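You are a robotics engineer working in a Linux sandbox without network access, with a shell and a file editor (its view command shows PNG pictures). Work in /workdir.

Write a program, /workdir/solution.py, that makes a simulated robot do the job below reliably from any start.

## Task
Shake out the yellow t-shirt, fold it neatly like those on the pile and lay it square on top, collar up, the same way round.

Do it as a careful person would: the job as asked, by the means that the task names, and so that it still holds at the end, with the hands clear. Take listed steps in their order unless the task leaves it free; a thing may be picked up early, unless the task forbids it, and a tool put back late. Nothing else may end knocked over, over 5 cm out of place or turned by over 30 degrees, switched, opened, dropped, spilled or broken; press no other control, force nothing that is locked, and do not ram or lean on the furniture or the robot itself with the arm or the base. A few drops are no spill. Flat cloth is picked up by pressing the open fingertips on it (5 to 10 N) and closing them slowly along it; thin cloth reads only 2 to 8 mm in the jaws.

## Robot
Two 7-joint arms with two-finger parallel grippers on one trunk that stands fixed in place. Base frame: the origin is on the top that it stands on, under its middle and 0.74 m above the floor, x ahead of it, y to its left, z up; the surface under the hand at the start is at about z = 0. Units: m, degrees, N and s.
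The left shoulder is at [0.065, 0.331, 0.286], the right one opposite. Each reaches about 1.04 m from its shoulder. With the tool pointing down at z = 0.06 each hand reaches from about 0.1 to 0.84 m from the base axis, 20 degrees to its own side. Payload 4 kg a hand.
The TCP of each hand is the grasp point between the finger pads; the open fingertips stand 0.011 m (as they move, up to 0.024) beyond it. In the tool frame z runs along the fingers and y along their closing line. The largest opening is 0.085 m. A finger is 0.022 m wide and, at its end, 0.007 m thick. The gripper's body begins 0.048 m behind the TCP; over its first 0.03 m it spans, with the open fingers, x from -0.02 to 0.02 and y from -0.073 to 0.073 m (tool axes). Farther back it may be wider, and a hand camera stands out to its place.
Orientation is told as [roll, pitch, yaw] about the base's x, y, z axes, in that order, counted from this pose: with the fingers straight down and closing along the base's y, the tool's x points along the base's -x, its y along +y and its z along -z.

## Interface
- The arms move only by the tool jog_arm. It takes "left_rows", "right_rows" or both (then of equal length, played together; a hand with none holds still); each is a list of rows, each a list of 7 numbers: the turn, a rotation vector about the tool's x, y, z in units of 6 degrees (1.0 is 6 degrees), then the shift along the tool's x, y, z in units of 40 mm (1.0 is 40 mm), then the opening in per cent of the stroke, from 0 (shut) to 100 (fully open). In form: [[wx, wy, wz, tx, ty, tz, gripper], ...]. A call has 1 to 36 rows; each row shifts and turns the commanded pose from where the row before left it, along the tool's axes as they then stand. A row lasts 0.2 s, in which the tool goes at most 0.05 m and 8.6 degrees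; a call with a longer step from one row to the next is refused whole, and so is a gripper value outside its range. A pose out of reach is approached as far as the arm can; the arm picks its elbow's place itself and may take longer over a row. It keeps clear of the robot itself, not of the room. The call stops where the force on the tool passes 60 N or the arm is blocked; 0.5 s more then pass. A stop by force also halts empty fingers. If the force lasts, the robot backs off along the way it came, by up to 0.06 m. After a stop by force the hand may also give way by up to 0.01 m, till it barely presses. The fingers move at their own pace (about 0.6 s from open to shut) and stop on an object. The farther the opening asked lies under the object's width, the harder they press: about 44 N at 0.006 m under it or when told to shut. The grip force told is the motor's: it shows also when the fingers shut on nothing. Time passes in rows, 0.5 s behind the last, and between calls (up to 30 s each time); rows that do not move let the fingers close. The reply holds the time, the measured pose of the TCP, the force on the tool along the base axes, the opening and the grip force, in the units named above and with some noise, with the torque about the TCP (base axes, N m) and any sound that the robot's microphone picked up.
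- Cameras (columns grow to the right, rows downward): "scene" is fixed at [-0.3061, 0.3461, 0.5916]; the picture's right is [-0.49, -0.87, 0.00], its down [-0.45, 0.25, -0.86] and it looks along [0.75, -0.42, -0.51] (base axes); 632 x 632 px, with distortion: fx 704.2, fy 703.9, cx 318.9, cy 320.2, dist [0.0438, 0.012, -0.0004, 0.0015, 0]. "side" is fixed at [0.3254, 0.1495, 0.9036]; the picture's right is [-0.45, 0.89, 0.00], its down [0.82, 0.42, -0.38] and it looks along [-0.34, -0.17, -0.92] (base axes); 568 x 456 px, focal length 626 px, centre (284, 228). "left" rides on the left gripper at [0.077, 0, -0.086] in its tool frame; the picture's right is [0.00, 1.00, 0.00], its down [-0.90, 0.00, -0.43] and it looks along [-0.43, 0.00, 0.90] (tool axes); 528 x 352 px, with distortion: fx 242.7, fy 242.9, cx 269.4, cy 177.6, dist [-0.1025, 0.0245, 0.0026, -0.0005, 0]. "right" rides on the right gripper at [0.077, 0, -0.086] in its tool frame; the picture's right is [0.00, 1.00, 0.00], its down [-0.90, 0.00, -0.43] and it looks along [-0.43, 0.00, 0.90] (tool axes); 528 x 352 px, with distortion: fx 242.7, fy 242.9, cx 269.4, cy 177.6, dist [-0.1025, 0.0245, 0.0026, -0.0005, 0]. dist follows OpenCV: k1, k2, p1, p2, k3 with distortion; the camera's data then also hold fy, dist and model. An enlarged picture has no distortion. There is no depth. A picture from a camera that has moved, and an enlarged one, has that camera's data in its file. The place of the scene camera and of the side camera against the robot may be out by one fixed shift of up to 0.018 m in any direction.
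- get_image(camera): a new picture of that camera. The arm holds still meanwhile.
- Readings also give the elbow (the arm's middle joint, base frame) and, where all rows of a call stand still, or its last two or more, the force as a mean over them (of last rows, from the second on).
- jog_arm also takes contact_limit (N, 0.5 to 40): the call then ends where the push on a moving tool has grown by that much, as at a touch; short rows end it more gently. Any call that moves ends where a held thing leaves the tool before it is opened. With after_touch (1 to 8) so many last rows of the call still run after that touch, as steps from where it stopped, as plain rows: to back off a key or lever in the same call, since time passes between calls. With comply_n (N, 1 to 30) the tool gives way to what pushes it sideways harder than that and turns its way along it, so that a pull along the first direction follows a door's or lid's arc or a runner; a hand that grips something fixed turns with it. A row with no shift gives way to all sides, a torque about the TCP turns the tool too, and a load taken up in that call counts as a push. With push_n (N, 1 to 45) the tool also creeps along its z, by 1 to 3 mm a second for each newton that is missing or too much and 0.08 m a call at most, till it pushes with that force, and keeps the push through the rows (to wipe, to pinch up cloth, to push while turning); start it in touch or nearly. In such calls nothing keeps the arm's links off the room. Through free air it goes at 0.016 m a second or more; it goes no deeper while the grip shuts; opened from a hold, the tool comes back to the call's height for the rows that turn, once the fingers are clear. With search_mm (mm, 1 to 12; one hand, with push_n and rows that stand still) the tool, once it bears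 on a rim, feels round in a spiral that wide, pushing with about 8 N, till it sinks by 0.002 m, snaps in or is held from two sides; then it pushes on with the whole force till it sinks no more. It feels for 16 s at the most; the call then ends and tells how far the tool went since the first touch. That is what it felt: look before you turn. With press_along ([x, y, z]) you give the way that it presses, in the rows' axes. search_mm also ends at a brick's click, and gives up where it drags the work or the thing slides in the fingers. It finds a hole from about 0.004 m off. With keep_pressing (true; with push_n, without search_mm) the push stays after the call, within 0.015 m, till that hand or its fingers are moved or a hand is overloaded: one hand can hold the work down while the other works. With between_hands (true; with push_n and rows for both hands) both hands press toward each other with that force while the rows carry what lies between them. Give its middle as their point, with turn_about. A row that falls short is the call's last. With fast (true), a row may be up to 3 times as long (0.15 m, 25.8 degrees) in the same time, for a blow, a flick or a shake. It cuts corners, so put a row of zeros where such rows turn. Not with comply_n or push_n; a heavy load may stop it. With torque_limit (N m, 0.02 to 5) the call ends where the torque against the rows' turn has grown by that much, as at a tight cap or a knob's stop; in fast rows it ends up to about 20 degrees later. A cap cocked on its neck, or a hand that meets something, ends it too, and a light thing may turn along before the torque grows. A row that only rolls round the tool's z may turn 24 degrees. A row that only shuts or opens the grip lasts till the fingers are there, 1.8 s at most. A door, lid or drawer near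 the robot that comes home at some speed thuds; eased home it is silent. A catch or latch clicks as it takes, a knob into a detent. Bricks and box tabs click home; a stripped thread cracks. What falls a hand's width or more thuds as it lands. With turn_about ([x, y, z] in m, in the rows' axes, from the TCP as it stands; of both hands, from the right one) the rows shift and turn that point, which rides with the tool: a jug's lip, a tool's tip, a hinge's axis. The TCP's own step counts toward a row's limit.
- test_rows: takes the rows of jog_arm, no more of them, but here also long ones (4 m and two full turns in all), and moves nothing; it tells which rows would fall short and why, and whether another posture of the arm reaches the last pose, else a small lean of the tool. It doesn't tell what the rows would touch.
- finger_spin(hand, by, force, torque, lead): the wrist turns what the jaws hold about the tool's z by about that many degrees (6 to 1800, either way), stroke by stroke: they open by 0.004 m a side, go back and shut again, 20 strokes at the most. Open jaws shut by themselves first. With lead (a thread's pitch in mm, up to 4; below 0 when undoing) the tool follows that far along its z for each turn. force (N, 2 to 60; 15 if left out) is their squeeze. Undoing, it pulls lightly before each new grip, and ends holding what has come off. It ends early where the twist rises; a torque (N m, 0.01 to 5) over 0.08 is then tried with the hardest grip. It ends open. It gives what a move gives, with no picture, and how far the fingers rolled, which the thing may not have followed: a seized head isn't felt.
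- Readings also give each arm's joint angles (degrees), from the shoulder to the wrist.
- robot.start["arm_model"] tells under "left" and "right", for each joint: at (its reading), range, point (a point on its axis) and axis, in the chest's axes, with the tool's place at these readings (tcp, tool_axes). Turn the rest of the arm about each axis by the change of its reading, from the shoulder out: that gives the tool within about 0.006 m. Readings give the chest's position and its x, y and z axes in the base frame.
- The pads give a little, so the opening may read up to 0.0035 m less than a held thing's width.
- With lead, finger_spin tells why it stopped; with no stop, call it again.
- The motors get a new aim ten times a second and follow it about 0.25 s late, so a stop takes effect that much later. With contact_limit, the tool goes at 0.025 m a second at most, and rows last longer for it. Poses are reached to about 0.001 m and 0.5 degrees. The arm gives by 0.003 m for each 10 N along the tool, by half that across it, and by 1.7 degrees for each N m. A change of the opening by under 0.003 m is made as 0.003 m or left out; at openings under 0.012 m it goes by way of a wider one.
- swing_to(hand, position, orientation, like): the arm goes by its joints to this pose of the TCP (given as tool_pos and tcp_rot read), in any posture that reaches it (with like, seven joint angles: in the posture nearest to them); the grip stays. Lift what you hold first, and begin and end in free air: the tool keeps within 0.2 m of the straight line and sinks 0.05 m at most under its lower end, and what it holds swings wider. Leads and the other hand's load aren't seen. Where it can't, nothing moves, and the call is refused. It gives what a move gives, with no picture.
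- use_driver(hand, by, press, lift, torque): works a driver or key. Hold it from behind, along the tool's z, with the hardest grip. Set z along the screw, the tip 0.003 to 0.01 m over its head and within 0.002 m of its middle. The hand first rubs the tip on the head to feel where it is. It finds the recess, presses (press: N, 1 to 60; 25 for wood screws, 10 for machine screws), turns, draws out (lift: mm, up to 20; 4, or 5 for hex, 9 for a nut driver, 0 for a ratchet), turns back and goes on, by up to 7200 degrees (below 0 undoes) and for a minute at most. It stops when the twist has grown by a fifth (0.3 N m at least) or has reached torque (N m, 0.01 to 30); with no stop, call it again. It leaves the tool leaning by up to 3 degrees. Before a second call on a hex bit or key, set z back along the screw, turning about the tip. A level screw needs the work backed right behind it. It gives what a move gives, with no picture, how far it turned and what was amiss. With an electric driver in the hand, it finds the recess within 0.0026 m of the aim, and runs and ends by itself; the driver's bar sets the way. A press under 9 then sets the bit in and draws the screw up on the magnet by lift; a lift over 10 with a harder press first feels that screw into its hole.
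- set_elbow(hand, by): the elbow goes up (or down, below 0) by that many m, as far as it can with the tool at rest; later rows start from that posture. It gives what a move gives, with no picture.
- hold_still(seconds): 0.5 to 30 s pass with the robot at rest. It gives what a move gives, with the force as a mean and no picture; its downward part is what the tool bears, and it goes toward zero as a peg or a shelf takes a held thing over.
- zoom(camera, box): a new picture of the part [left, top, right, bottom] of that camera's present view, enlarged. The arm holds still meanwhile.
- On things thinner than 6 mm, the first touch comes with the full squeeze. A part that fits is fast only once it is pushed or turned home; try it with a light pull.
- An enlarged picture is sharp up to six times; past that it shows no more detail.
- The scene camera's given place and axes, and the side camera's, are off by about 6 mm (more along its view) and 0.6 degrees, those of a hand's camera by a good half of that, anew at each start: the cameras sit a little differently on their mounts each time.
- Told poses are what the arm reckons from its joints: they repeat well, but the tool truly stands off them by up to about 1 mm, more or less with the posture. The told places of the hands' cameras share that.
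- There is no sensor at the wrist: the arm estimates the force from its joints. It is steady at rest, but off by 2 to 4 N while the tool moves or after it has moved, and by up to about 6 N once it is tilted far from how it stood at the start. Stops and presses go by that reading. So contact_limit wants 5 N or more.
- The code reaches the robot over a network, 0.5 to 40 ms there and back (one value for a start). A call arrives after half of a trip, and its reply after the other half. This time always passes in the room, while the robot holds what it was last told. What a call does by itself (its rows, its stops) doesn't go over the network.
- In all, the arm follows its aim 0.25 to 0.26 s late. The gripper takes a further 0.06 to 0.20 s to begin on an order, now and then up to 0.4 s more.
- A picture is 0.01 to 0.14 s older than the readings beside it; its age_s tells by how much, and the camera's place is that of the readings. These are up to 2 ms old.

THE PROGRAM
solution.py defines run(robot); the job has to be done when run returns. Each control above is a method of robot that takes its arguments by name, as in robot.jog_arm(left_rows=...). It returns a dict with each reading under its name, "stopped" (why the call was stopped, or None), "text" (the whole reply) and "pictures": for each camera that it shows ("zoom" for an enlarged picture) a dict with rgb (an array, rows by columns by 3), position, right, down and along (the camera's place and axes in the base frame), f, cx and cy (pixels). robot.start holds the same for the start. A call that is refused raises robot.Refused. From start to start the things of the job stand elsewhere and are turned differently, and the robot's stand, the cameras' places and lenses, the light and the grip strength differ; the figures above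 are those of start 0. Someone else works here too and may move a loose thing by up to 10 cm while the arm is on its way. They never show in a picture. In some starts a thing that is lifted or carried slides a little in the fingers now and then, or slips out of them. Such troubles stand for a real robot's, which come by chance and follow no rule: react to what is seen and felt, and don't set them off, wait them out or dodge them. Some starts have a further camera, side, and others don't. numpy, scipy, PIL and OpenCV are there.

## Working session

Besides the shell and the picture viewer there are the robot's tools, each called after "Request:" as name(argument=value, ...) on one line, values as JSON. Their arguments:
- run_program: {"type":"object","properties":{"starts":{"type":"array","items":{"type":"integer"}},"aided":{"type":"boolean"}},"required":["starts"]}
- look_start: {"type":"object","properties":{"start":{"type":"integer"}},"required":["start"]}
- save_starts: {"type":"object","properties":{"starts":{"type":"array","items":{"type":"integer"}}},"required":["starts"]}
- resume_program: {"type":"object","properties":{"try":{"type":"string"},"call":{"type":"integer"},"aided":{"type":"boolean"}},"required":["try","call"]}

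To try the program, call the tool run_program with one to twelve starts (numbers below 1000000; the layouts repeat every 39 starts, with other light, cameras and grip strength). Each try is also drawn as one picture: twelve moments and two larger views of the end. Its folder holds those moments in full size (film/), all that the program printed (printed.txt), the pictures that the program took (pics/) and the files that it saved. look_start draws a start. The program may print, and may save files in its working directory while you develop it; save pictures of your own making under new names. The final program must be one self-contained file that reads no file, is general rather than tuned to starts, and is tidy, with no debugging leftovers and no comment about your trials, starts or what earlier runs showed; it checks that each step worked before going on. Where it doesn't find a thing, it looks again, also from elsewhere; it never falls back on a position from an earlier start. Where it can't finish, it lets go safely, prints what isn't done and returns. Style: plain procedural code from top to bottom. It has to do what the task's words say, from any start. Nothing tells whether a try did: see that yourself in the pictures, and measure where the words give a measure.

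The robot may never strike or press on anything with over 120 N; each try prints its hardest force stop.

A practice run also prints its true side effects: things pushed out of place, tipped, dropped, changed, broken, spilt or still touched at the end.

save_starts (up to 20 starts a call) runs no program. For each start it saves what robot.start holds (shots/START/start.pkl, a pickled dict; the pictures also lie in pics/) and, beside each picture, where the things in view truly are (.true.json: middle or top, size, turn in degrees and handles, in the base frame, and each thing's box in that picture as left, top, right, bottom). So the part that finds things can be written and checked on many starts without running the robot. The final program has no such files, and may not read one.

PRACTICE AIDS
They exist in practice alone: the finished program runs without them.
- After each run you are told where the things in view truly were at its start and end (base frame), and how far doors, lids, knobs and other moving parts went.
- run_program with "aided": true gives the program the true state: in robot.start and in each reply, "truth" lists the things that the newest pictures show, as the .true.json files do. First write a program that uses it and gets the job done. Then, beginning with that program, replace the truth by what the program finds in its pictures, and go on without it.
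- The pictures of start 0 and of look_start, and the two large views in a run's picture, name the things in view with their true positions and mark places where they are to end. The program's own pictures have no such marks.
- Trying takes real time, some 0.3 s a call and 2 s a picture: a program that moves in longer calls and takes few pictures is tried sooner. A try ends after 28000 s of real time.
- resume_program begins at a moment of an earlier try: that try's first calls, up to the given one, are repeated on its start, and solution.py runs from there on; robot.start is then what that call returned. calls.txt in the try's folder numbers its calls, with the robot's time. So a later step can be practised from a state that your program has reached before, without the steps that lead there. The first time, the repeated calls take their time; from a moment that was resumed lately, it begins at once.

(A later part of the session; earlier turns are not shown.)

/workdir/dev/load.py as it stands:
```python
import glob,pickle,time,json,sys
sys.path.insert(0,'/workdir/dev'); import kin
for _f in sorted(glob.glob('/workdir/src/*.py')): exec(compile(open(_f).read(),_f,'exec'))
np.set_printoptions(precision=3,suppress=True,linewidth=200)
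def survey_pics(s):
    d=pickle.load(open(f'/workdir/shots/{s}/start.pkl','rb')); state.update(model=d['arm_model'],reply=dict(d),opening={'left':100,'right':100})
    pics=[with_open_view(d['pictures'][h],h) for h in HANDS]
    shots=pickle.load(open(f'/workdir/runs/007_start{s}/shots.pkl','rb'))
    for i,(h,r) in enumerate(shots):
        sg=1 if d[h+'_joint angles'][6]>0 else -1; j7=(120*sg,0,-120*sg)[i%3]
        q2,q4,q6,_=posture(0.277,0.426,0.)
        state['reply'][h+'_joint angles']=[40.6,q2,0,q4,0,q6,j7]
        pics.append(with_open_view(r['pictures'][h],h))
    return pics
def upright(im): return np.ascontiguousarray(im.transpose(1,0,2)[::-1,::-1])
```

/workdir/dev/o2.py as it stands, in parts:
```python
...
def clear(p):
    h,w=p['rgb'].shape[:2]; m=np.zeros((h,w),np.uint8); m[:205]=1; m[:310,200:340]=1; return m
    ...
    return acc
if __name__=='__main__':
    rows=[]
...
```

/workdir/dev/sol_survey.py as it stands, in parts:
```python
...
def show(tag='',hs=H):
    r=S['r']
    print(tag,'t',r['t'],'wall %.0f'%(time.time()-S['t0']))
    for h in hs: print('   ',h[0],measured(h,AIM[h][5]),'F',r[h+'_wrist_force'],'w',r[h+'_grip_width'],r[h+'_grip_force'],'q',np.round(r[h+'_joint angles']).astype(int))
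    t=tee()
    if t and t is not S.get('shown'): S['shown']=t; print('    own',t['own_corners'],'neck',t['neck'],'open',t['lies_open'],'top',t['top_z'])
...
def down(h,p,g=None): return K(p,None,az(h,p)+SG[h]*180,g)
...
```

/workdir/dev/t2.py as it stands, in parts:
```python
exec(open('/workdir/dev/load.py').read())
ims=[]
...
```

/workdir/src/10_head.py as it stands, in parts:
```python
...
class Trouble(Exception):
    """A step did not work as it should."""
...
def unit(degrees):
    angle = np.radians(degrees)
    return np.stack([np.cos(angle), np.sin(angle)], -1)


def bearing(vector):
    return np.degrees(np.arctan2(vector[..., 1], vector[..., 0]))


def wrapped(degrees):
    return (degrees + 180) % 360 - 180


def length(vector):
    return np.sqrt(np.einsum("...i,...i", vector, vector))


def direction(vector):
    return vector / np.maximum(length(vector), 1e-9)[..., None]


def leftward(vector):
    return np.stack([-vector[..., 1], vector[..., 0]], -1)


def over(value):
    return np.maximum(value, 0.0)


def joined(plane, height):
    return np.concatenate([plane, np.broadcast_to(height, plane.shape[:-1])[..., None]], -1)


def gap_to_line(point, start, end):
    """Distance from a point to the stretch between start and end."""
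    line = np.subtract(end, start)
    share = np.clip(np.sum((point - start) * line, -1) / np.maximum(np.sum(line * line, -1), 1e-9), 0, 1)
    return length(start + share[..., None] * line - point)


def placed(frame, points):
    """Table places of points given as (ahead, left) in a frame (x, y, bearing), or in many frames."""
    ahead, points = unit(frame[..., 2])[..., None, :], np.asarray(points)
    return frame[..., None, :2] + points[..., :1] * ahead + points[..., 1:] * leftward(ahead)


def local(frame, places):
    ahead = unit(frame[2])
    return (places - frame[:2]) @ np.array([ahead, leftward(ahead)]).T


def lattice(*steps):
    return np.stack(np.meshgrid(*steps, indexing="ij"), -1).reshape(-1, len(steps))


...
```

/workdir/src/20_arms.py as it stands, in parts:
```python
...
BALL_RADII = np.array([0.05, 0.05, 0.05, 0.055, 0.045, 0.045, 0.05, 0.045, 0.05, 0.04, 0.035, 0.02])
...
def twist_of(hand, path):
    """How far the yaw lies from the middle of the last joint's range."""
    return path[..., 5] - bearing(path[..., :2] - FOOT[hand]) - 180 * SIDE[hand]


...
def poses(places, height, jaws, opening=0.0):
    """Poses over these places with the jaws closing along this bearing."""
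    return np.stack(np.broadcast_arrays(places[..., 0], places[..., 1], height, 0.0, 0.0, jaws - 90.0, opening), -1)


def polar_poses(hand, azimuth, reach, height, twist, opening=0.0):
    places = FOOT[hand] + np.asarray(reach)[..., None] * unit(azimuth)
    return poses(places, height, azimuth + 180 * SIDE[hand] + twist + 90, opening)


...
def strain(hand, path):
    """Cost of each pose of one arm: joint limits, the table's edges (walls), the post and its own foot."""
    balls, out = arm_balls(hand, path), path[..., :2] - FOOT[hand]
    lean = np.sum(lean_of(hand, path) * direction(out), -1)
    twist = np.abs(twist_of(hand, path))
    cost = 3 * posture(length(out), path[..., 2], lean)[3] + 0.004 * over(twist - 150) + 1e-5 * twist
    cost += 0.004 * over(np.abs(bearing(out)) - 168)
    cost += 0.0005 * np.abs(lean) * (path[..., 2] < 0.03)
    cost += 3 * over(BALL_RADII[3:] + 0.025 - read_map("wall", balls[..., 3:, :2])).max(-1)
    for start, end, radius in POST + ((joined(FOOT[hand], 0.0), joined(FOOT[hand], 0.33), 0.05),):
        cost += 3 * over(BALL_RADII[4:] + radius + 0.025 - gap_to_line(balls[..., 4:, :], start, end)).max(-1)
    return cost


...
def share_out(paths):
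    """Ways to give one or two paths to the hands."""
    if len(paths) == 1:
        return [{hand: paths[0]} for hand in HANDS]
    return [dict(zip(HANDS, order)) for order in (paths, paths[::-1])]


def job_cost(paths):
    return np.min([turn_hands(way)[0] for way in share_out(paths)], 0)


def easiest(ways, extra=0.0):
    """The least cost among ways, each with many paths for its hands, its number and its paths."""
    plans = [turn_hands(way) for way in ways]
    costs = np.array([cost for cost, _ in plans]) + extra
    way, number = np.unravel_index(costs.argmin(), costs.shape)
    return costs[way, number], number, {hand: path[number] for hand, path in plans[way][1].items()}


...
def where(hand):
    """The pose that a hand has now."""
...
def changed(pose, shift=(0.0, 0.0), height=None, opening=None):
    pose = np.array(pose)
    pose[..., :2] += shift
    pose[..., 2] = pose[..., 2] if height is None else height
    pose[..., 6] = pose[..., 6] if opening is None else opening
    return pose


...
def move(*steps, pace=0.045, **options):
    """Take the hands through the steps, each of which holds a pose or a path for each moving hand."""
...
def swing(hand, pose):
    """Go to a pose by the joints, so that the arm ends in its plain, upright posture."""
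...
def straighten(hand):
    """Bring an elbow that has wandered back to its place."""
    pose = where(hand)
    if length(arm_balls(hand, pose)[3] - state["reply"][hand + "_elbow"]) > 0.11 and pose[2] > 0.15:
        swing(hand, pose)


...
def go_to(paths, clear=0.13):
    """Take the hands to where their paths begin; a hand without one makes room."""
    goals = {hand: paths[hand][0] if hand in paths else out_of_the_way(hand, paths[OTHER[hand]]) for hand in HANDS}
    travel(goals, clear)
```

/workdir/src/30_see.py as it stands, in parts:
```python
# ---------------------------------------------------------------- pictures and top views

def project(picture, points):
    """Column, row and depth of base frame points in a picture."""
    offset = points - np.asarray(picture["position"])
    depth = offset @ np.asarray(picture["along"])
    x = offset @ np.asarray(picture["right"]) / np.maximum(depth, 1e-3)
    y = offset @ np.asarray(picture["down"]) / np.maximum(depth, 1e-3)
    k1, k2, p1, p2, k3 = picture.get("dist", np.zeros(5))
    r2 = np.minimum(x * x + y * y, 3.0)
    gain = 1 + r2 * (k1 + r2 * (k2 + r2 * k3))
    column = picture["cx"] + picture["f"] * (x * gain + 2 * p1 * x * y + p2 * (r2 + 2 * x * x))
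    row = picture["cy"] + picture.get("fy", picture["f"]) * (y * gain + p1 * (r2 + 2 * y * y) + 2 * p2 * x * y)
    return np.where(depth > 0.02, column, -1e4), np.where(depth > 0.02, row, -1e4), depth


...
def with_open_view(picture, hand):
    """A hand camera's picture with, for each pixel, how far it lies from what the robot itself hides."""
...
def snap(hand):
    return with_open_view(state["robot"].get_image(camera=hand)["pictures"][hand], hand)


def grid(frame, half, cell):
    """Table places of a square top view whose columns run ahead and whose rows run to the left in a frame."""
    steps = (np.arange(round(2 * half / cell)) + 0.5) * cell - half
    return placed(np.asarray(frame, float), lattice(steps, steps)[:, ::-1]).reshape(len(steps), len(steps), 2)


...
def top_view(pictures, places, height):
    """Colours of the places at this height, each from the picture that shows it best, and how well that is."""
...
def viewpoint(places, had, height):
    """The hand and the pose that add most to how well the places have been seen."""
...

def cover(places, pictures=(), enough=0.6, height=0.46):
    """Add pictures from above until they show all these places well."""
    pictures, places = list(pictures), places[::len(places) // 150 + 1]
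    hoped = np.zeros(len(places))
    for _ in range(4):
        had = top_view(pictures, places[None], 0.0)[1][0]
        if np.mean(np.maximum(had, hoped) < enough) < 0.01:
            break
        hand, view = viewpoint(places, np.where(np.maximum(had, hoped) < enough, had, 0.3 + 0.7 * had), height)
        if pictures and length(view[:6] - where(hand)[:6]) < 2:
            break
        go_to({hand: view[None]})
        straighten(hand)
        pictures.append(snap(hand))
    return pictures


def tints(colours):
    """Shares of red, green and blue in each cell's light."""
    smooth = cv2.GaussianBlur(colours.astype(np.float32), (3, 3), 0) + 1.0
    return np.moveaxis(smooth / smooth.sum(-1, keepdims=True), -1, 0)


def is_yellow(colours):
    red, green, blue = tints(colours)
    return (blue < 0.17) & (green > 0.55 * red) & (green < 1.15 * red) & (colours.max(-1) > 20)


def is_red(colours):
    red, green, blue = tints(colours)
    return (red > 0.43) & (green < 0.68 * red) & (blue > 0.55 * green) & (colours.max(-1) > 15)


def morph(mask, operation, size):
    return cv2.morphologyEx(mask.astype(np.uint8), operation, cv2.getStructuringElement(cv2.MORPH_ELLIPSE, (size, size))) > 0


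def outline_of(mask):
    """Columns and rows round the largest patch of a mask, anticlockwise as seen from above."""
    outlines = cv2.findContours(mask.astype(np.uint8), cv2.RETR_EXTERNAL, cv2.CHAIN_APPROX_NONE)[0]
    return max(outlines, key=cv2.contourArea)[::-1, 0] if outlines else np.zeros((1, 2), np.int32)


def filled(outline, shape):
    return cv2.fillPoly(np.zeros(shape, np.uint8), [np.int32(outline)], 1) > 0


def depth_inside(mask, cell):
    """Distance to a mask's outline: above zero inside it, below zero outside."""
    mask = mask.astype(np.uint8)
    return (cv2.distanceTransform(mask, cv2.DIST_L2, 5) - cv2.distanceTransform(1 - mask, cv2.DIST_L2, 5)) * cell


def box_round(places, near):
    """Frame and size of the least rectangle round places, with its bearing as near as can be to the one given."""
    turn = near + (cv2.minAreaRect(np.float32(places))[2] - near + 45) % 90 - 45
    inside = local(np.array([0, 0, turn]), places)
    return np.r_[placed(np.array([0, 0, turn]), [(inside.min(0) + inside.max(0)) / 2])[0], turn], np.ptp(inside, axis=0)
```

View /workdir/v/a.png

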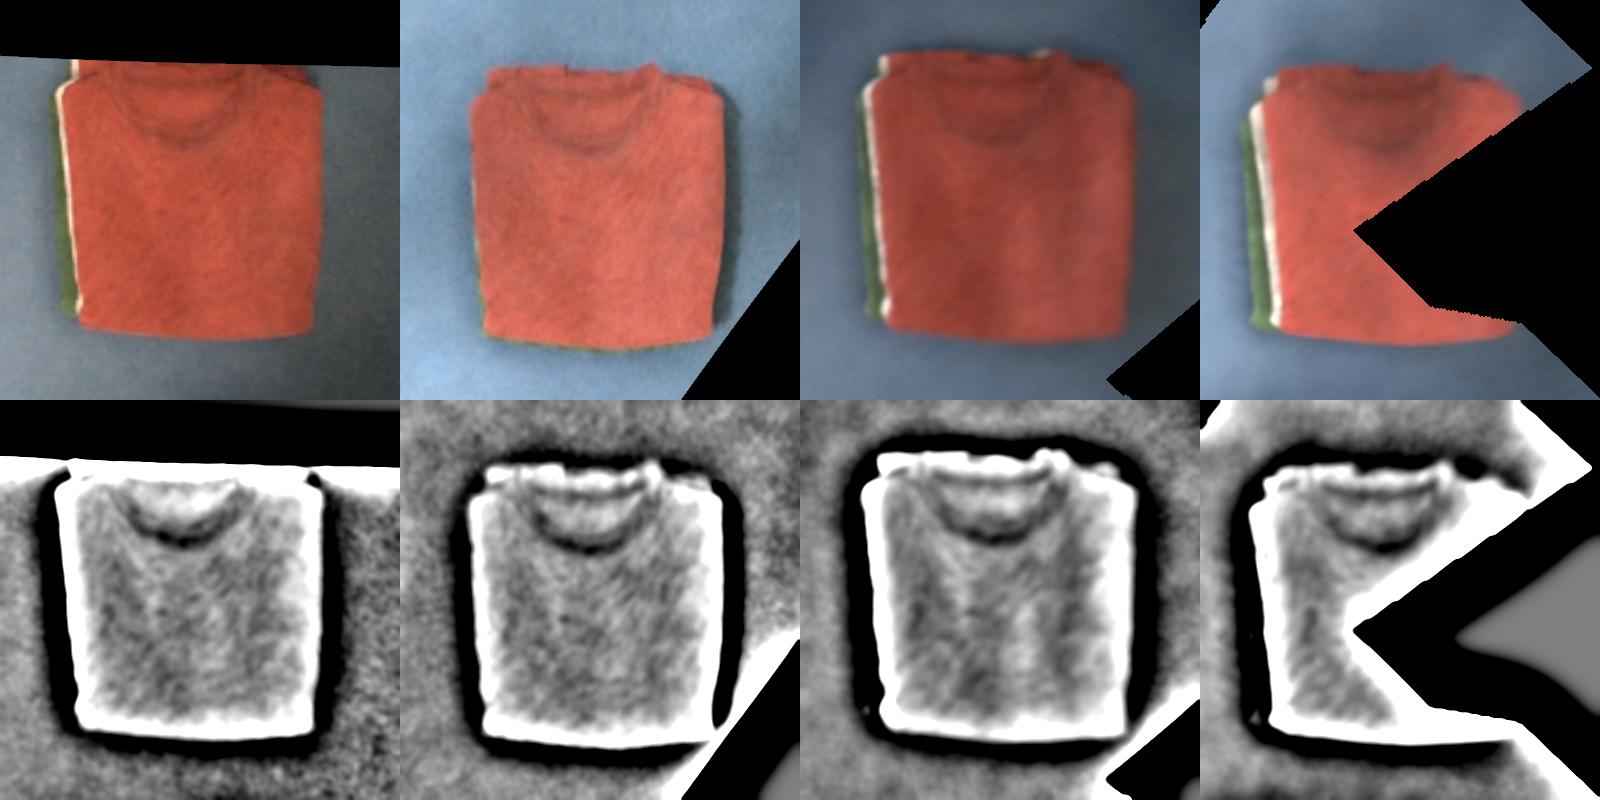

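```bash
cd /workdir && python3 - <<'EOF'
s=open('src/20_arms.py').read()
s=s.replace('''    cost += 3 * over(BALL_RADII[3:] + 0.025 - read_map("wall", balls[..., 3:, :2])).max(-1)
''','''    room = np.concatenate([read_map("wall", balls[..., 3:7, :2]), read_map("edge", balls[..., 7:, :2])], -1)
    cost += 6 * over(BALL_RADII[3:] + 0.025 - room).max(-1)
''').replace("joint limits, the table's edges (walls), the post","joint limits, walls, the table's edges, the post")
open('src/20_arms.py','w').write(s)
s=open('src/30_see.py').read()
a=s.index('def cover('); b=s.index('def tints(')
s=s[:a]+'''def cover(places, pictures=(), enough=0.6, height=0.46):
    """Add pictures from above until they show all these places well, or no better ones can be had."""
    pictures, places = list(pictures), places[::len(places) // 150 + 1]
    had = top_view(pictures, places[None], 0.0)[1][0]
    for _ in range(4):
        missing = np.sum(had < enough)
        if missing <= 0.01 * len(places):
            break
        hand, view = viewpoint(places, np.where(had < enough, had, 0.3 + 0.7 * had), height)
        go_to({hand: view[None]})
        straighten(hand)
        pictures.append(snap(hand))
        before, had = had, top_view(pictures, places[None], 0.0)[1][0]
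        if np.sum((had - before)[before < enough]) < 0.03 * missing:
            break
    return pictures


'''+s[b:]
open('src/30_see.py','w').write(s)
EOF
cat > src/40_room.py <<'EOF'
# ---------------------------------------------------------------- the table and the pile

ROOM_HALF, ROOM_CELL, CELL = 1.3, 0.01, 0.002
ROOM = grid([0, 0, 0], ROOM_HALF, ROOM_CELL)


def read_map(name, places):
    cells = np.clip(((places + ROOM_HALF) / ROOM_CELL).astype(int), 0, len(ROOM) - 1)
    return state[name][cells[..., 1], cells[..., 0]]


def beyond_box(frame, size, places):
    """How far places lie outside a rectangle; below zero inside it."""
    return (np.abs(local(frame, places)) - size / 2).max(-1)


def survey():
    """Pictures all round, from just ahead of the trunk."""
    pictures = [with_open_view(state["reply"]["pictures"][hand], hand) for hand in HANDS]
    for hand in HANDS:
        way = np.sign(twist_of(hand, where(hand)) + 0.01)
        for twist in (120 * way, 0, -120 * way):
            swing(hand, polar_poses(hand, -40 * SIDE[hand], 0.277, 0.43, twist, 100.0))
            pictures.append(snap(hand))
    return pictures


def map_table(pictures):
    """Note how far each place lies from the table's edges, and from those of them that may have a wall."""
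    blue_votes, pale_votes, looks = np.zeros((3,) + ROOM.shape[:2])
    for picture in pictures:
        colours, worth = top_view([picture], ROOM, 0.0)
        red, green, blue = tints(colours)
        seen = (worth > 0) & (colours.max(-1) > 15)
        blue_votes += seen & (blue > red) & (blue > green - 0.02)
        pale_votes += seen & (red > green) & (green > blue) & (red < 0.44)
        looks += seen
    column, row = outline_of(morph(blue_votes > 0.4 * looks, cv2.MORPH_OPEN, 5)).T
    frame, size = box_round(ROOM[row, column], 0.0)
    if size.prod() < 0.4:
        raise Trouble("the table was not found")
    state["edge"], state["wall"] = -beyond_box(frame, size, ROOM), np.ones(looks.shape)
    for axis, sign in product((0, 1), (1, -1)):
        beyond = sign * local(frame, ROOM)[..., axis] - size[axis] / 2
        strip = (beyond > 0.05) & (beyond < 0.3) & (np.abs(local(frame, ROOM)[..., 1 - axis]) < size[1 - axis] / 2)
        if looks[strip].sum() < 20 or pale_votes[strip].sum() > 0.35 * looks[strip].sum():
            state["wall"] = np.minimum(state["wall"], -beyond)
    state["unseen"] = (looks == 0) & (state["edge"] > -0.15)
    state["free"] = np.min([state["edge"]] + [length(ROOM - foot) - 0.05 for foot in FOOT.values()]
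                           + [gap_to_line(ROOM, np.array([0.0, 0.0]), np.array([-0.1, 0.0])) - 0.05], 0)


def pile_top(pictures, places, height):
    colours, worth = top_view(pictures, places, height)
    return is_red(colours) & (worth > 0) & (read_map("edge", places) > 0.02), worth > 0


def spot_pile(pictures):
    """Rough middle of what shows of the pile, or None."""
    top = np.any([pile_top([picture], ROOM, 0.05)[0] for picture in pictures], 0)
    top = filled(outline_of(morph(top, cv2.MORPH_OPEN, 3)), top.shape)
    return ROOM[top].mean(0) if top.sum() * ROOM_CELL ** 2 > 0.002 else None


def height_from_two(pictures, places, find):
    """The height at which a patch looks most alike in the two pictures that show it from the farthest apart."""
    showing = [picture for picture in pictures if find([picture], places, 0.05)[0].mean() > 0.06]
    pairs = list(product(showing, showing))
    pair = max(pairs, key=lambda two: length(np.subtract(two[0]["position"], two[1]["position"])[:2]), default=None)
    if pair is None or length(np.subtract(pair[0]["position"], pair[1]["position"])[:2]) < 0.1:
        return None
    heights, unlike = np.arange(0.01, 0.2, 0.003), []
    for height in heights:
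        (one, one_seen), (two, two_seen) = (find([picture], places, height) for picture in pair)
        both = one_seen & two_seen
        unlike.append(((one ^ two) & both).sum() / (((one | two) & both).sum() + 1))
    return heights[np.argmin(unlike)]


def collar_marks(pictures, frame, size, height, is_cloth):
    """For each side of a folded shirt, from straight ahead leftward: how dark a neckline runs inside it."""
    marks = []
    for quarter in range(4):
        colours = top_view(pictures, grid(frame + [0, 0, 90 * quarter], 0.16, CELL), height)[0]
        light, cloth = np.log(colours.sum(-1) + 9.0), morph(is_cloth(colours), cv2.MORPH_ERODE, 5) * 1.0
        near, far = (cv2.GaussianBlur(light * cloth, (0, 0), blur) / (cv2.GaussianBlur(cloth, (0, 0), blur) + 1e-6)
                     for blur in (1, 5))
        across, inside, aside = np.linspace(-0.04, 0.04, 21), np.arange(0.04, 0.09, 0.002), np.arange(-0.012, 0.013, 0.004)
        across, inside, aside = np.meshgrid(across, inside, aside, indexing="ij")
        cells = np.array([across + aside, size[quarter % 2] / 2 - inside + across ** 2 / 0.09])
        marks.append(map_coordinates((far - near) * cloth, (cells + 0.16) / CELL, order=1).mean(0).max())
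    return np.array(marks)


def measure_pile(pictures, middle):
    """Frame (ahead is the collar), size and height of the pile's top, or None if the pictures leave doubt."""
    places = grid([*middle, 0], 0.25, 2 * CELL)
    height = state["pile"]["height"] if "pile" in state else height_from_two(pictures, places, pile_top)
    if height is None:
        return None
    places = grid([*middle, 0], 0.25, CELL)
    top, seen = pile_top(pictures, places, height)
    outline = outline_of(morph(top, cv2.MORPH_OPEN, 7))
    frame, size = box_round(places[outline[:, 1], outline[:, 0]], 0.0)
    if size.min() < 0.15 or size.max() > 0.32 or seen[beyond_box(frame, size, places) < 0.01].mean() < 0.98:
        return None
    marks = collar_marks(pictures, frame, size, height, is_red)
    quarter = marks.argmax()
    if marks[quarter] < 1.4 * np.sort(marks)[-2]:
        return None
    frame[2] = wrapped(frame[2] + 90 * quarter)
    return {"frame": frame, "size": np.roll(size, quarter), "height": height}


def find_pile(earlier):
    """Look at the pile from close by, searching for it as long as it doesn't show."""
    pictures, middle = [], state["pile"]["frame"][:2] if "pile" in state else spot_pile(earlier)
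    for attempt in range(5):
        if middle is None:
            pictures = cover(ROOM[state["unseen"] | (state["edge"] > 0) & ("pile" in state)], pictures, 0.2)
        else:
            places = ROOM[length(ROOM - middle) < 0.17]
            pictures = cover(places, [], 0.7, 0.42 - 0.04 * attempt) + pictures[-2:]
        if "pile" not in state:
            earlier = earlier + pictures
            map_table(earlier)
        middle = spot_pile(pictures)
        pile = None if middle is None else measure_pile(earlier + pictures, middle)
        if pile:
            state["pile"] = pile
            return
    raise Trouble("the pile and its collar were not made out")


def clutter(places, margin=0.015):
    """Cost of laying cloth on these places, summed over the last axis."""
    pile = state["pile"]
    return over(margin - np.minimum(read_map("free", places), beyond_box(pile["frame"], pile["size"] + 0.03, places))).sum(-1)


def ground(place):
    """Height of what cloth lies on at a place."""
    pile = state["pile"]
    return pile["height"] + 0.008 if beyond_box(pile["frame"], pile["size"], place) < 0.02 else 0.0


EOF
cat > src/50_shirt.py <<'EOF'
# ---------------------------------------------------------------- seeing the shirt

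LENGTH, HALF_WIDTH, SLEEVE_END = 0.43, 0.17, np.array([0.32, 0.26])  # a flat shirt, from the middle of its hem


def shirt_patch(pictures, places, height, gaps):
    colours, worth = top_view(pictures, places, height)
    mask = morph(is_yellow(colours) & (read_map("edge", places) > -0.01), cv2.MORPH_CLOSE, gaps)
    outline = outline_of(morph(mask, cv2.MORPH_OPEN, 3))
    return colours, worth, outline, filled(outline, mask.shape)


def look_at_shirt(expected, height=0.004):
    """A top view of the whole shirt; it is looked for at the expected places first."""
    pictures = []
    for _ in range(5):
        pictures = cover(expected, pictures)
        _, worth, _, patch = shirt_patch(pictures, ROOM, height, 3)
        if patch.sum() * ROOM_CELL ** 2 < 0.004:
            expected = ROOM[(state["free"] > 0.03) & (worth < 0.6)]
        elif np.mean(worth[morph(patch, cv2.MORPH_DILATE, 5) & (state["free"] > 0.04)] < 0.3) > 0.003:
            expected = ROOM[morph(patch, cv2.MORPH_DILATE, 11) & (state["free"] > 0.03)]
        else:
            break
    if patch.sum() * ROOM_CELL ** 2 < 0.004:
        raise Trouble("the yellow shirt was not found")
    places = grid([*ROOM[patch].mean(0), 0], 0.45, CELL)
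    colours, _, outline, mask = shirt_patch(pictures, places, height, 7)
    state["expected"] = ROOM[morph(patch, cv2.MORPH_DILATE, 7)]
    return {"pictures": pictures, "places": places, "colours": colours, "mask": mask, "height": height,
            "outline": places[outline[:, 1], outline[:, 0]], "depth": depth_inside(mask, CELL)}


def depth_at(view, places):
    """How far inside the shirt's outline these places lie."""
    cells = (places - view["places"][0, 0]) / CELL
    return map_coordinates(view["depth"], [cells[..., 1], cells[..., 0]], order=1, mode="nearest")


def has_moved(view, hand):
    """Whether a new picture from this hand disagrees with the top view."""
    places = view["places"][::2, ::2]
    colours, worth = top_view([snap(hand)], places, view["height"])
    depth, yellow = depth_at(view, places), is_yellow(colours)
    red, _, blue = tints(colours)
    wrong = (worth > 0.5) & (yellow & (depth < -0.03) | (blue > red) & (depth > 0.02)) & (read_map("edge", places) > 0)
    return morph(wrong, cv2.MORPH_OPEN, 3).sum() * (2 * CELL) ** 2 > 0.0005


def far_ends(view):
    """The two points of the outline that lie farthest apart."""
    points = view["outline"][::2]
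    return points[list(np.unravel_index(length(points[:, None] - points).argmax(), (len(points),) * 2))]


def tip_grip(view, tip):
    """Where to pinch a tip of the shirt, and the bearing of the jaws across it."""
    near = view["places"][view["mask"] & (length(view["places"] - tip) < 0.045)]
    inward = direction(near.mean(0) - tip)
    return tip + 0.018 * inward, bearing(inward) + 90


def find_hem(view):
    return None


def fit_flat(view):
    return None


def apex_pair(view):
    ends, outline = far_ends(view), view["outline"]
    return outline[gap_to_line(outline, *ends).argmax()], ends[0]


EOF
cat > src/60_handle.py <<'EOF'
# ---------------------------------------------------------------- taking and leaving cloth

TUNE = dict(bite=0.032, push=False, drag=0.08, fast_lay=False, sweep=0.035, rise=0.4, tilt=0.0, hands=2, carry="across",
            parcel_push=12, place_tilt=0.0)


def holds(hand):
    return state["opening"][hand] == 0 and state["reply"][hand + "_grip_width"] > 0.0008


def check_hold(hands):
    if not all(holds(hand) for hand in hands):
        raise Trouble("the cloth is not in the fingers")


def pinch(view, paths, opening, outward=(0.0, 0.0), push=None):
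    """Pinch the cloth where the paths begin. With outward, the inner finger stays and the outer one sweeps in."""
    def stage(above, gap):
        shift = np.multiply(outward, gap / 200 * STROKE)
        return {hand: changed(path[0], shift, path[0, 2] + above, gap) for hand, path in paths.items()}

    go_to({hand: np.vstack([stage(0.12, opening)[hand], path]) for hand, path in paths.items()})
    if has_moved(view, next(iter(paths))):
        raise Trouble("the shirt has been moved")
    closing = np.linspace(opening, 0, 6)[1:]
    if push or TUNE["push"]:
        move(stage(0.025, opening), stage(0.01, opening))
        move(*[stage(0.009, opening)] * 5, *[stage(0.009, gap) for gap in closing], stage(0.0092, 0), push_n=push or 8)
    else:
        move(stage(0.008, opening), stage(-0.001, opening), stage(-0.0012, opening),
             *[stage(-0.001 + 0.0002 * (n % 2), gap) for n, gap in enumerate(closing)], stage(-0.0005, 0))
    check_hold(paths)


def release(hands, onward, opening=50.0):
    """Open while going on a little, so that the inner finger strokes the held edge flat, and rise."""
    now = {hand: where(hand) for hand in hands}
    move(*[{hand: changed(now[hand], share * np.array(onward), opening=gap) for hand in hands}
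           for share, gap in ((0.05, opening / 2), (0.25, opening), (0.5, opening), (0.75, opening), (1, opening))],
         {hand: changed(now[hand], onward, now[hand][2] + 0.1, opening) for hand in hands})


def shake(hands, stroke):
    now = {hand: where(hand) for hand in hands}
    move(*[{hand: now[hand] + np.r_[np.multiply(stroke, way), 0, 0, 0, 0] for hand in hands} for way in (1, -1, 1, -1, 0)],
         pace=0.14, fast=True)
    check_hold(hands)


def let_go():
    """Put down whatever is held as low as is safe and take the hands up."""
    holding = [hand for hand in HANDS if holds(hand)]
    for hand in holding[1:] + [hand for hand in HANDS if hand not in holding]:
        now = where(hand)
        move({hand: changed(now, height=now[2] + 0.002, opening=60)}, {hand: changed(now, height=now[2] + 0.004, opening=60)},
             {hand: changed(now, height=max(now[2], 0.15), opening=60)})
    if holding:
        lay_in_line(holding[0])


# ---------------------------------------------------------------- spreading the shirt out

def free_frames(footprint, most):
    """Frames in which a footprint has the most room on the table, and what each costs."""
    spots = ROOM[::2, ::2].reshape(-1, 2)
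    spots = spots[(clutter(spots[:, None]) == 0) & (length(spots - [0.2, 0]) < 0.6)]
    spots, turns = spots[:, None].repeat(36, 1), np.arange(-180.0, 180.0, 10.0)
    frames = joined(spots, turns).reshape(-1, 3)
    cost = clutter(placed(frames, footprint))
    good = np.flatnonzero(cost <= np.sort(cost)[min(most // 3, len(cost) - 1)] + 0.02)
    good = np.random.default_rng(0).permutation(good)[:most]
    return frames[good], cost[good]


def lay_in_line(hand):
    """Hang the shirt from one hand, shake it and lay it down in a line, so that its lowest tip lies clear."""
    frames, cost = free_frames(lattice(np.arange(-0.04, 0.56, 0.07), [-0.08, 0, 0.08]), 900)
    places = placed(frames, [[0.48, 0], [0.42, 0], [0.22, 0], [0, 0], [-0.035, 0]])
    paths = poses(places, np.array([0.62, 0.5, 0.28, 0.03, 0.03]), frames[:, 2:])
    ends = [poses(places[:, n:n + 1], 0.0, frames[:, 2:] + 90) for n in (0, 3)]
    _, number, paths = easiest([{hand: paths}], cost + job_cost(ends))
    frame, path = frames[number], paths[hand]
    state["expected"] = placed(frame, lattice(np.arange(-0.05, 0.56, 0.04), [-0.1, -0.05, 0, 0.05, 0.1]))
    move({hand: changed(where(hand), height=max(where(hand)[2], 0.25))})
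    go_to({hand: path}, 0.25)
    shake([hand], (0, 0, 0.05))
    move({hand: path[1:-1]})
    release([hand], -0.035 * unit(frame[2]))
    state["last grip"] = frame[:2]


def take_heap(view):
    """Reach into the thick of the shirt, deeper each time, until some of it is in the fingers."""
    place = view["places"].reshape(-1, 2)[view["depth"].argmax()]
    paths = easiest(share_out([poses(place, ground(place), np.arange(0.0, 180.0, 15.0)[:, None])]))[2]
    (hand, (pose,)), = paths.items()
    go_to({hand: changed(pose, height=pose[2] + 0.14, opening=50)[None]})
    for above in (0.04, 0.02):
        move({hand: changed(pose, height=pose[2] + above + 0.04, opening=50)}, {hand: changed(pose, height=pose[2] + above, opening=50)},
             *[{hand: changed(pose, height=pose[2] + above - 0.0003 * n)} for n in range(1, 5)])
        if holds(hand):
            return hand
    pinch(view, paths, 50)
    return hand


def take_tip(view):
    """Pinch the end of the shirt that lies farthest from where it was last held."""
    place, jaws = tip_grip(view, view["outline"][length(view["outline"] - state["last grip"]).argmax()])
    paths = easiest(share_out([poses(place, ground(place), jaws + np.array([[0.0], [-30], [30]]))]), [0, 0.01, 0.01])[2]
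    pinch(view, paths, 50)
    return next(iter(paths))


def pair_paths(middles, across, gaps, heights, jaws):
    """Paths of both hands; across is the bearing from the right one to the left one, jaws their turn against it."""
    return {hand: poses(middles + SIDE[hand] * unit(across) * np.asarray(gaps)[..., None] / 2, heights, across + jaws[hand])
            for hand in HANDS}


def across_of(vector):
    return (bearing(vector) + 90) % 360 - 90


def laying(frames, grips, across, gap, hang):
    """Paths that lift two grips, pass the place for shaking and lay the shirt down in each of the frames."""
    (left, left_jaws), (right, right_jaws) = grips
    before, apart = across_of(left - right), length(left - right)
    ahead = np.array([hang / 2, hang + TUNE["drag"], hang + TUNE["drag"] - 0.04, hang - 0.08, hang / 2, 0, -TUNE["sweep"]])
    heights = np.array([0, 0.14, 0.34, hang + 0.1, hang + 0.04, hang - 0.04, hang - 0.08, hang / 2, 0.012, 0.012])
    lay = placed(frames, np.c_[ahead, 0 * ahead])
    share = np.r_[0, 0, 0.5, np.ones(7)]
    middles = np.concatenate([(left + right) / 2 + share[:3, None] * (lay[:, :1] - (left + right) / 2), lay], 1)
    gaps = np.r_[apart, [min(apart, gap) - 0.025] * 2, [gap] * 7]
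    jaws = {"left": left_jaws - before, "right": right_jaws - before}
    return pair_paths(middles, before + share * (across[:, None] - before), gaps, heights, jaws)


def stretch():
    """Draw the hands apart until the cloth is taut; tell how far apart they are then."""
    across = direction((where("left") - where("right"))[:2])
    move({hand: changed(where(hand), SIDE[hand] * 0.09 * across) for hand in HANDS}, contact_limit=5)
    check_hold(HANDS)
    return length((where("left") - where("right"))[:2]) - 0.012


def shake_and_lay(view, grips, outward=(0.0, 0.0), right_hem=None):
    """Take two points, shake the shirt out between the hands and lay it down.

    If the points are the hem's corners, right_hem tells which of them is on the wearer's right as far as is known.
    """
    apart = length(grips[0][0] - grips[1][0])
    gap, hang = (0.3, LENGTH - 0.02) if right_hem is not None else (min(apart + 0.05, 0.52), 0.35)
    if right_hem is None:
        frames, cost = free_frames(lattice(np.arange(-0.03, hang, 0.07), np.linspace(-gap / 2, gap / 2, 7)), 500)
        cost = cost + job_cost([poses(placed(frames, [[0.3, side * 0.16]]), 0.0, frames[:, 2:]) for side in (1, -1)])
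    else:
        frames, cost = state["flat places"]
    ways, plans = [], []
    for first, side in product((0, 1), (1, -1)):
        if right_hem is None or (first == right_hem) == (side < 0):
            plans.append((grips[first], grips[1 - first], across_of(unit(frames[:, 2] + 90 * side))))
            ways.append(laying(frames, plans[-1][:2], plans[-1][2], gap, hang))
    state["cost"], number, paths = easiest(ways, cost)
    frame = frames[number]
    pinch(view, paths, 50, outward)
    state["expected"] = placed(frame, lattice(np.arange(-0.05, hang + 0.05, 0.04), np.linspace(-0.29, 0.29, 13)))
    move({hand: np.vstack([path[1:3], path[3] + narrowed(paths, hand, 3, min(apart, gap) - 0.025)]) for hand, path in paths.items()})
    gap = stretch()
    paths = {hand: path + narrowed(paths, hand, 3, gap) for hand, path in paths.items()}
    move({hand: path[3] for hand, path in paths.items()})
    shake(HANDS, np.r_[0.04 * unit(frame[2]), 0.02])
    move({hand: path[4] for hand, path in paths.items()})
    move({hand: path[5:-1] for hand, path in paths.items()}, **({"pace": 0.11, "fast": True} if TUNE["fast_lay"] else {}))
    check_hold(HANDS)
    release(HANDS, -TUNE["sweep"] * unit(frame[2]))
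    state["last grip"] = frame[:2]
    return gap


def narrowed(paths, hand, number, gap):
    """What to add to a hand's poses so that the hands are this far apart at that pose."""
    across = (paths["left"][number] - paths["right"][number])[:2]
    return np.r_[SIDE[hand] * (gap - length(across)) / 2 * direction(across), np.zeros(5)]


def spread_out():
    """Hang and lay the shirt until it has been shaken and lies flat on its front; give its view and frame."""
    last = None
    for _ in range(14):
        view = look_at_shirt(state["expected"])
        flat = fit_flat(view) if last == "hem" else None
        if flat is not None:
            return view, flat
        hem = find_hem(view) if last in ("tip", "pair", "hem") else None
        try:
            if hem is not None:
                corners, right_hem = hem
                along = direction(corners[0] - corners[1])
                outward = leftward(along) * -np.sign(depth_at(view, corners.mean(0) + 0.05 * leftward(along)[None])[0])
                grips = [(corner - side * 0.018 * along - TUNE["bite"] * outward, bearing(outward))
                         for corner, side in zip(corners, (1, -1))]
                shake_and_lay(view, grips, outward, right_hem)
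                last = "hem"
            elif last in ("pair", "hem") or last == "tip" and length(np.subtract(*far_ends(view))) > 0.4:
                shake_and_lay(view, [tip_grip(view, tip) for tip in (far_ends(view) if last == "tip" else apex_pair(view))])
                last = "pair"
            else:
                lay_in_line(take_tip(view) if last else take_heap(view))
                last = "tip" if last else "heap"
        except Trouble as trouble:
            print("trying again:", trouble)
            last = "heap" if any(map(holds, HANDS)) else last
            let_go()
    raise Trouble("the shirt could not be spread out")


EOF
cat > src/70_fold.py <<'EOF'
# ---------------------------------------------------------------- folding

def folding(frames, starts, ends, layers, shares=np.linspace(0, 1, 9)):
    """For each grip a path over an arc from its start to its end, both given in the frames."""
    paths = []
    for start, end in zip(np.array(starts), np.array(ends)):
        places = placed(frames, start + (1 - np.cos(np.pi * shares))[:, None] / 2 * (end - start))
        heights = TUNE["rise"] * length(end - start) * np.sin(np.pi * shares) + layers * shares
        paths.append(poses(places, heights, frames[:, 2:] + bearing(end - start)))
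    return paths


def side_fold(edges, side):
    """Starts and ends of the grips inside two points of the outline that turn one side in."""
    starts = np.array(edges) - [0, side * TUNE["bite"]]
    return starts, starts * [1, -1] + [0, side * state["pile"]["size"][1]]


def hem_fold(hem, collar, half_width):
    """Starts and ends of the grips that bring the hem up to the shoulders."""
    starts = np.array([[hem + TUNE["bite"], side * (half_width - 0.02)] for side in (1, -1)])
    return starts, starts * [-1, 1] + [hem + collar - 0.025, 0]


def flat_places():
    """Frames in which the flat shirt has room and both hands can fold it, and what each costs."""
    body = lattice(np.linspace(-0.02, LENGTH, 7), np.linspace(-HALF_WIDTH, HALF_WIDTH, 5))
    frames, cost = free_frames(np.vstack([body, lattice([0.26, 0.35], [-0.24, 0.24]), [[LENGTH + 0.04, 0]]]), 1500)
    folds = [side_fold([[0.022, side * HALF_WIDTH], SLEEVE_END * [1, side]], side) for side in (1, -1)]
    for starts, ends in folds + [hem_fold(0.0, LENGTH, state["pile"]["size"][1] / 2)]:
        cost = cost + 2 * job_cost(folding(frames, starts, ends, 0.0, np.array([0.0, 1.0])))
    best = np.argsort(cost)[:400]
    return frames[best], cost[best]


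def fold_over(view, frame, starts, ends, layers, push=None):
    state["cost"], _, paths = easiest(share_out(folding(frame[None], starts, ends, layers)))
    onward = direction(np.subtract(*placed(frame, [ends[0], starts[0]])))
    pinch(view, paths, 52, -onward, push)
    move({hand: path[1:] for hand, path in paths.items()}, pace=0.035)
    check_hold(HANDS)
    release(HANDS, TUNE["sweep"] * onward)


def fold(view, frame):
    """Fold both sides and then the lower half onto the shirt's back; give the parcel's view and frame."""
    for side in (1, -1):
        outline = local(frame, view["outline"])
        hem, sleeve = (max(outline[np.abs(outline[:, 0] - at) < within], key=lambda point: side * point[1])
                       for at, within in ((0.03, 0.015), (SLEEVE_END[0], 0.08)))
        fold_over(view, frame, *side_fold([[0.022, hem[1]], sleeve], side), 0.014)
        view = look_at_shirt(state["expected"], 0.008)
    frame, size = box_round(view["outline"], frame[2])
    fold_over(view, frame, *hem_fold(-size[0] / 2, size[0] / 2, size[1] / 2), 0.022, 10)
    view = look_at_shirt(state["expected"], 0.012)
    return (view, *box_round(view["outline"], frame[2]))


# ---------------------------------------------------------------- onto the pile

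def carrying(frame, size, grips, jaws, turn):
    """For each grip a path that lifts the parcel by its collar end and lays it on the pile the other way up."""
    pile, paths = state["pile"], []
    top, hang = pile["height"] + 0.008, grips[0][0] + size[0] / 2
    turn = wrapped(pile["frame"][2] - frame[2] - 180) + turn
    heights = [0, 0.06, hang + 0.03] + [top + hang + 0.04] * 4 + [top + hang - 0.02, top + hang / 2, top + 0.025]
    lift = placed(frame, [[grips[0][0] - back, 0] for back in (0, 0.01, hang / 2)])
    lay = placed(pile["frame"], [[ahead, 0] for ahead in (-size[0] / 2 - 0.03, -size[0] / 2 - 0.01, grips[0][0] - hang / 2, grips[0][0])])
    share = np.r_[0, 0, 0, 0.25, 0.5, 0.75, 1, 1, 1, 1]
    middles = np.vstack([lift, lift[-1] + share[3:6, None] * (lay[0] - lift[-1]), lay])
    for _, aside in grips:
        ahead = frame[2] + share * turn
        path = poses(middles + aside * unit(ahead + 90), np.array(heights), ahead + jaws)
        path[:2, 3:5] = TUNE["tilt"] * unit(frame[2])
        path[-2:, 3:5] = -np.array([[0.5], [1]]) * TUNE["place_tilt"] * unit(pile["frame"][2])
        path[:, 3:5] -= 6 * np.sign(aside) * unit(ahead + 90)
        paths.append(path[None])
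    return paths


def stack(view, frame, size):
    """Carry the parcel onto the pile."""
    find_pile([])
    outline, plans = local(frame, view["outline"]), []
    jaws = 0 if TUNE["carry"] == "across" else 90
    for asides, extra in (((size[1] / 2 - 0.025, 0.025 - size[1] / 2), 0.0 if TUNE["hands"] == 2 else 9), ((0.0,), 0.08)):
        edge = min(outline[np.abs(outline[:, 1] - aside) < 0.008, 0].max() for aside in asides)
        bite = 0.022 if jaws else TUNE["bite"] + 0.008
        for turn in (0, 360, -360):
            ways = share_out(carrying(frame, size, [(edge - bite, aside) for aside in asides], jaws, turn))
            plans.append(easiest(ways, extra))
    state["cost"], _, paths = min(plans, key=lambda plan: plan[0])
    collar = unit(state["pile"]["frame"][2])
    pinch(view, paths, 45 if jaws else 65, (0.0, 0.0) if jaws else unit(frame[2]), TUNE["parcel_push"])
    if len(paths) == 2:
        move({hand: path[1:-3] for hand, path in paths.items()}, pace=0.035)
    else:
        move({hand: path[1:3] for hand, path in paths.items()}, pace=0.035)
        go_to({hand: path[-4:] for hand, path in paths.items()}, 0.33)
    check_hold(paths)
    carried(paths)
    move({hand: path[-3:] for hand, path in paths.items()}, pace=0.025)
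    carried(paths)
    release(paths, (0.01 if jaws else TUNE["sweep"]) * collar)


def carried(paths):
    pass


def run(robot):
    state.update(robot=robot, reply=robot.start, model=robot.start["arm_model"], opening=dict.fromkeys(HANDS, 100.0))
    pictures = survey()
    map_table(pictures)
    find_pile(pictures)
    state["flat places"] = flat_places()
    state["expected"] = ROOM[morph(shirt_patch(pictures, ROOM, 0.03, 3)[3], cv2.MORPH_DILATE, 7)]
    stack(*fold(*spread_out()))
    look_at_shirt(ROOM[length(ROOM - state["pile"]["frame"][:2]) < 0.17], state["pile"]["height"] + 0.02)
EOF
cat > dev/t3.py <<'EOF'
# planner on true layouts
exec(open('/workdir/dev/load.py').read())
LAY={0:(0.472,-0.264,45),2:(0.297,-0.37,0),4:(0.347,-0.27,0),19:(0.297,-0.27,0),5:(0.613,-0.405,45),7:(0.542,-0.335,45),12:(0.436,-0.158,45),16:(0.613,-0.335,45),17:(0.542,-0.405,45),18:(0.72,0.047,90),3:(-0.16,-0.23,-45),27:(-0.28,-0.04,-90)}
def true_room(P):
    P=np.array(P,float); L=local(P,ROOM)
    state['edge']=np.minimum.reduce([0.386-L[...,0],L[...,0]+0.44,0.99-L[...,1],L[...,1]+0.31]); state['wall']=0.386-L[...,0]
    state["free"] = np.min([state["edge"]] + [length(ROOM - foot) - 0.05 for foot in FOOT.values()]+ [gap_to_line(ROOM, np.array([0.0, 0.0]), np.array([-0.1, 0.0])) - 0.05], 0)
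    state['pile']=dict(frame=P,size=np.array([0.228,0.205]),height=0.054)
SHAPE=np.array([[0,.17],[.25,.17],[.24,.21],[.32,.26],[.39,.16],[.43,.06],[.43,-.06],[.39,-.16],[.32,-.26],[.24,-.21],[.25,-.17],[0,-.17]])
def canvas():
    pts=grid([0.3,0,0],0.65,0.003); im=np.zeros(pts.shape[:2]+(3,),np.uint8); im[read_map('free',pts)>0]=(90,110,140); im[beyond_box(state['pile']['frame'],state['pile']['size'],pts)<0]=(200,60,60)
    return im,lambda p:np.int32((p-pts[0,0])/0.003)
if __name__=='__main__':
  ims=[]
  for s,P in LAY.items():
    true_room(P); t=time.time(); frames,cost=flat_places(); t1=time.time()-t
    im,px=canvas(); out=[]
    for side,col in ((1,(255,255,0)),(-1,(0,255,0))):
        ac=across_of(unit(frames[:,2]+90*side))
        w=laying(frames,[(np.array([0.35,0.15]),0.),(np.array([0.35,-0.15]),0.)],ac,0.3,0.41)
        w={h:p[:,3:] for h,p in w.items()}
        c,n,paths=easiest([w],cost); out.append((round(c,3),round(cost[n],3),frames[n]))
        cv2.polylines(im,[px(placed(frames[n],SHAPE))],True,col,1)
    print(s,len(frames),'best fold cost',cost[0].round(3),frames[0],out,round(t1,1),round(time.time()-t,1))
    im=upright(im); cv2.putText(im,str(s),(5,25),0,0.8,(255,255,255),2); ims.append(im)
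  cv2.imwrite('v/a.png',np.vstack([np.hstack(ims[i:i+4]) for i in (0,4,8)])[:,:,::-1])
EOF
python3 dev/t3.py
```

```text
0 400 best fold cost 0.141 [  0.205   0.245 -70.   ] [(np.float64(0.234), np.float64(0.191), array([  0.205,   0.225, -70.   ])), (np.float64(0.69), np.float64(0.496), array([   0.485,    0.045, -170.   ]))] 0.8 1.0
2 400 best fold cost 0.017 [   0.465    0.345 -110.   ] [(np.float64(0.037), np.float64(0.03), array([  0.385,  -0.115, 100.   ])), (np.float64(0.046), np.float64(0.017), array([   0.425,    0.325, -110.   ]))] 0.9 1.1
4 400 best fold cost 0.015 [   0.445    0.345 -110.   ] [(np.float64(0.039), np.float64(0.033), array([  0.445,  -0.075, 100.   ])), (np.float64(0.042), np.float64(0.015), array([   0.445,    0.345, -110.   ]))] 1.0 1.2
19 400 best fold cost 0.016 [   0.445    0.305 -110.   ] [(np.float64(0.041), np.float64(0.035), array([ 0.365, -0.115, 90.   ])), (np.float64(0.042), np.float64(0.016), array([   0.445,    0.305, -110.   ]))] 0.7 0.9
5 400 best fold cost 0.025 [   0.385    0.145 -100.   ] [(np.float64(0.046), np.float64(0.035), array([  0.265,   0.145, -70.   ])), (np.float64(0.069), np.float64(0.051), array([  0.425,  -0.315, 120.   ]))] 0.9 1.1
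7 400 best fold cost 0.05 [ 0.245 -0.155 70.   ] [(np.float64(0.098), np.float64(0.087), array([  0.245,   0.165, -70.   ])), (np.float64(0.333), np.float64(0.326), array([  0.485,  -0.195, 130.   ]))] 0.7 0.9
12 400 best fold cost 0.216 [  0.165   0.225 140.   ] [(np.float64(0.983), np.float64(0.575), array([ -0.055,   0.345, -30.   ])), (np.float64(0.831), np.float64(0.342), array([   0.385,    0.325, -130.   ]))] 0.8 1.0
16 400 best fold cost 0.025 [  0.365   0.225 -90.   ] [(np.float64(0.043), np.float64(0.036), array([  0.245,   0.145, -70.   ])), (np.float64(0.136), np.float64(0.13), array([   0.545,   -0.015, -180.   ]))] 0.9 1.1
17 400 best fold cost 0.036 [  0.245   0.145 -70.   ] [(np.float64(0.088), np.float64(0.05), array([  0.265,   0.105, -70.   ])), (np.float64(0.133), np.float64(0.122), array([  0.445,  -0.275, 130.   ]))] 0.7 0.9
18 400 best fold cost 0.025 [   0.385    0.145 -100.   ] [(np.float64(0.073), np.float64(0.026), array([  0.405,   0.165, -90.   ])), (np.float64(0.155), np.float64(0.142), array([  0.465,  -0.235, 110.   ]))] 0.8 1.0
3 400 best fold cost 0.024 [   0.385    0.365 -110.   ] [(np.float64(0.152), np.float64(0.067), array([ 0.265, -0.015, 60.   ])), (np.float64(0.058), np.float64(0.024), array([   0.385,    0.365, -110.   ]))] 0.8 1.0
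27 400 best fold cost 0.017 [ 0.225  0.045 10.   ] [(np.float64(0.03), np.float64(0.024), array([ 0.405, -0.175, 90.   ])), (np.float64(0.073), np.float64(0.038), array([   0.425,    0.265, -100.   ]))] 0.8 1.0
```

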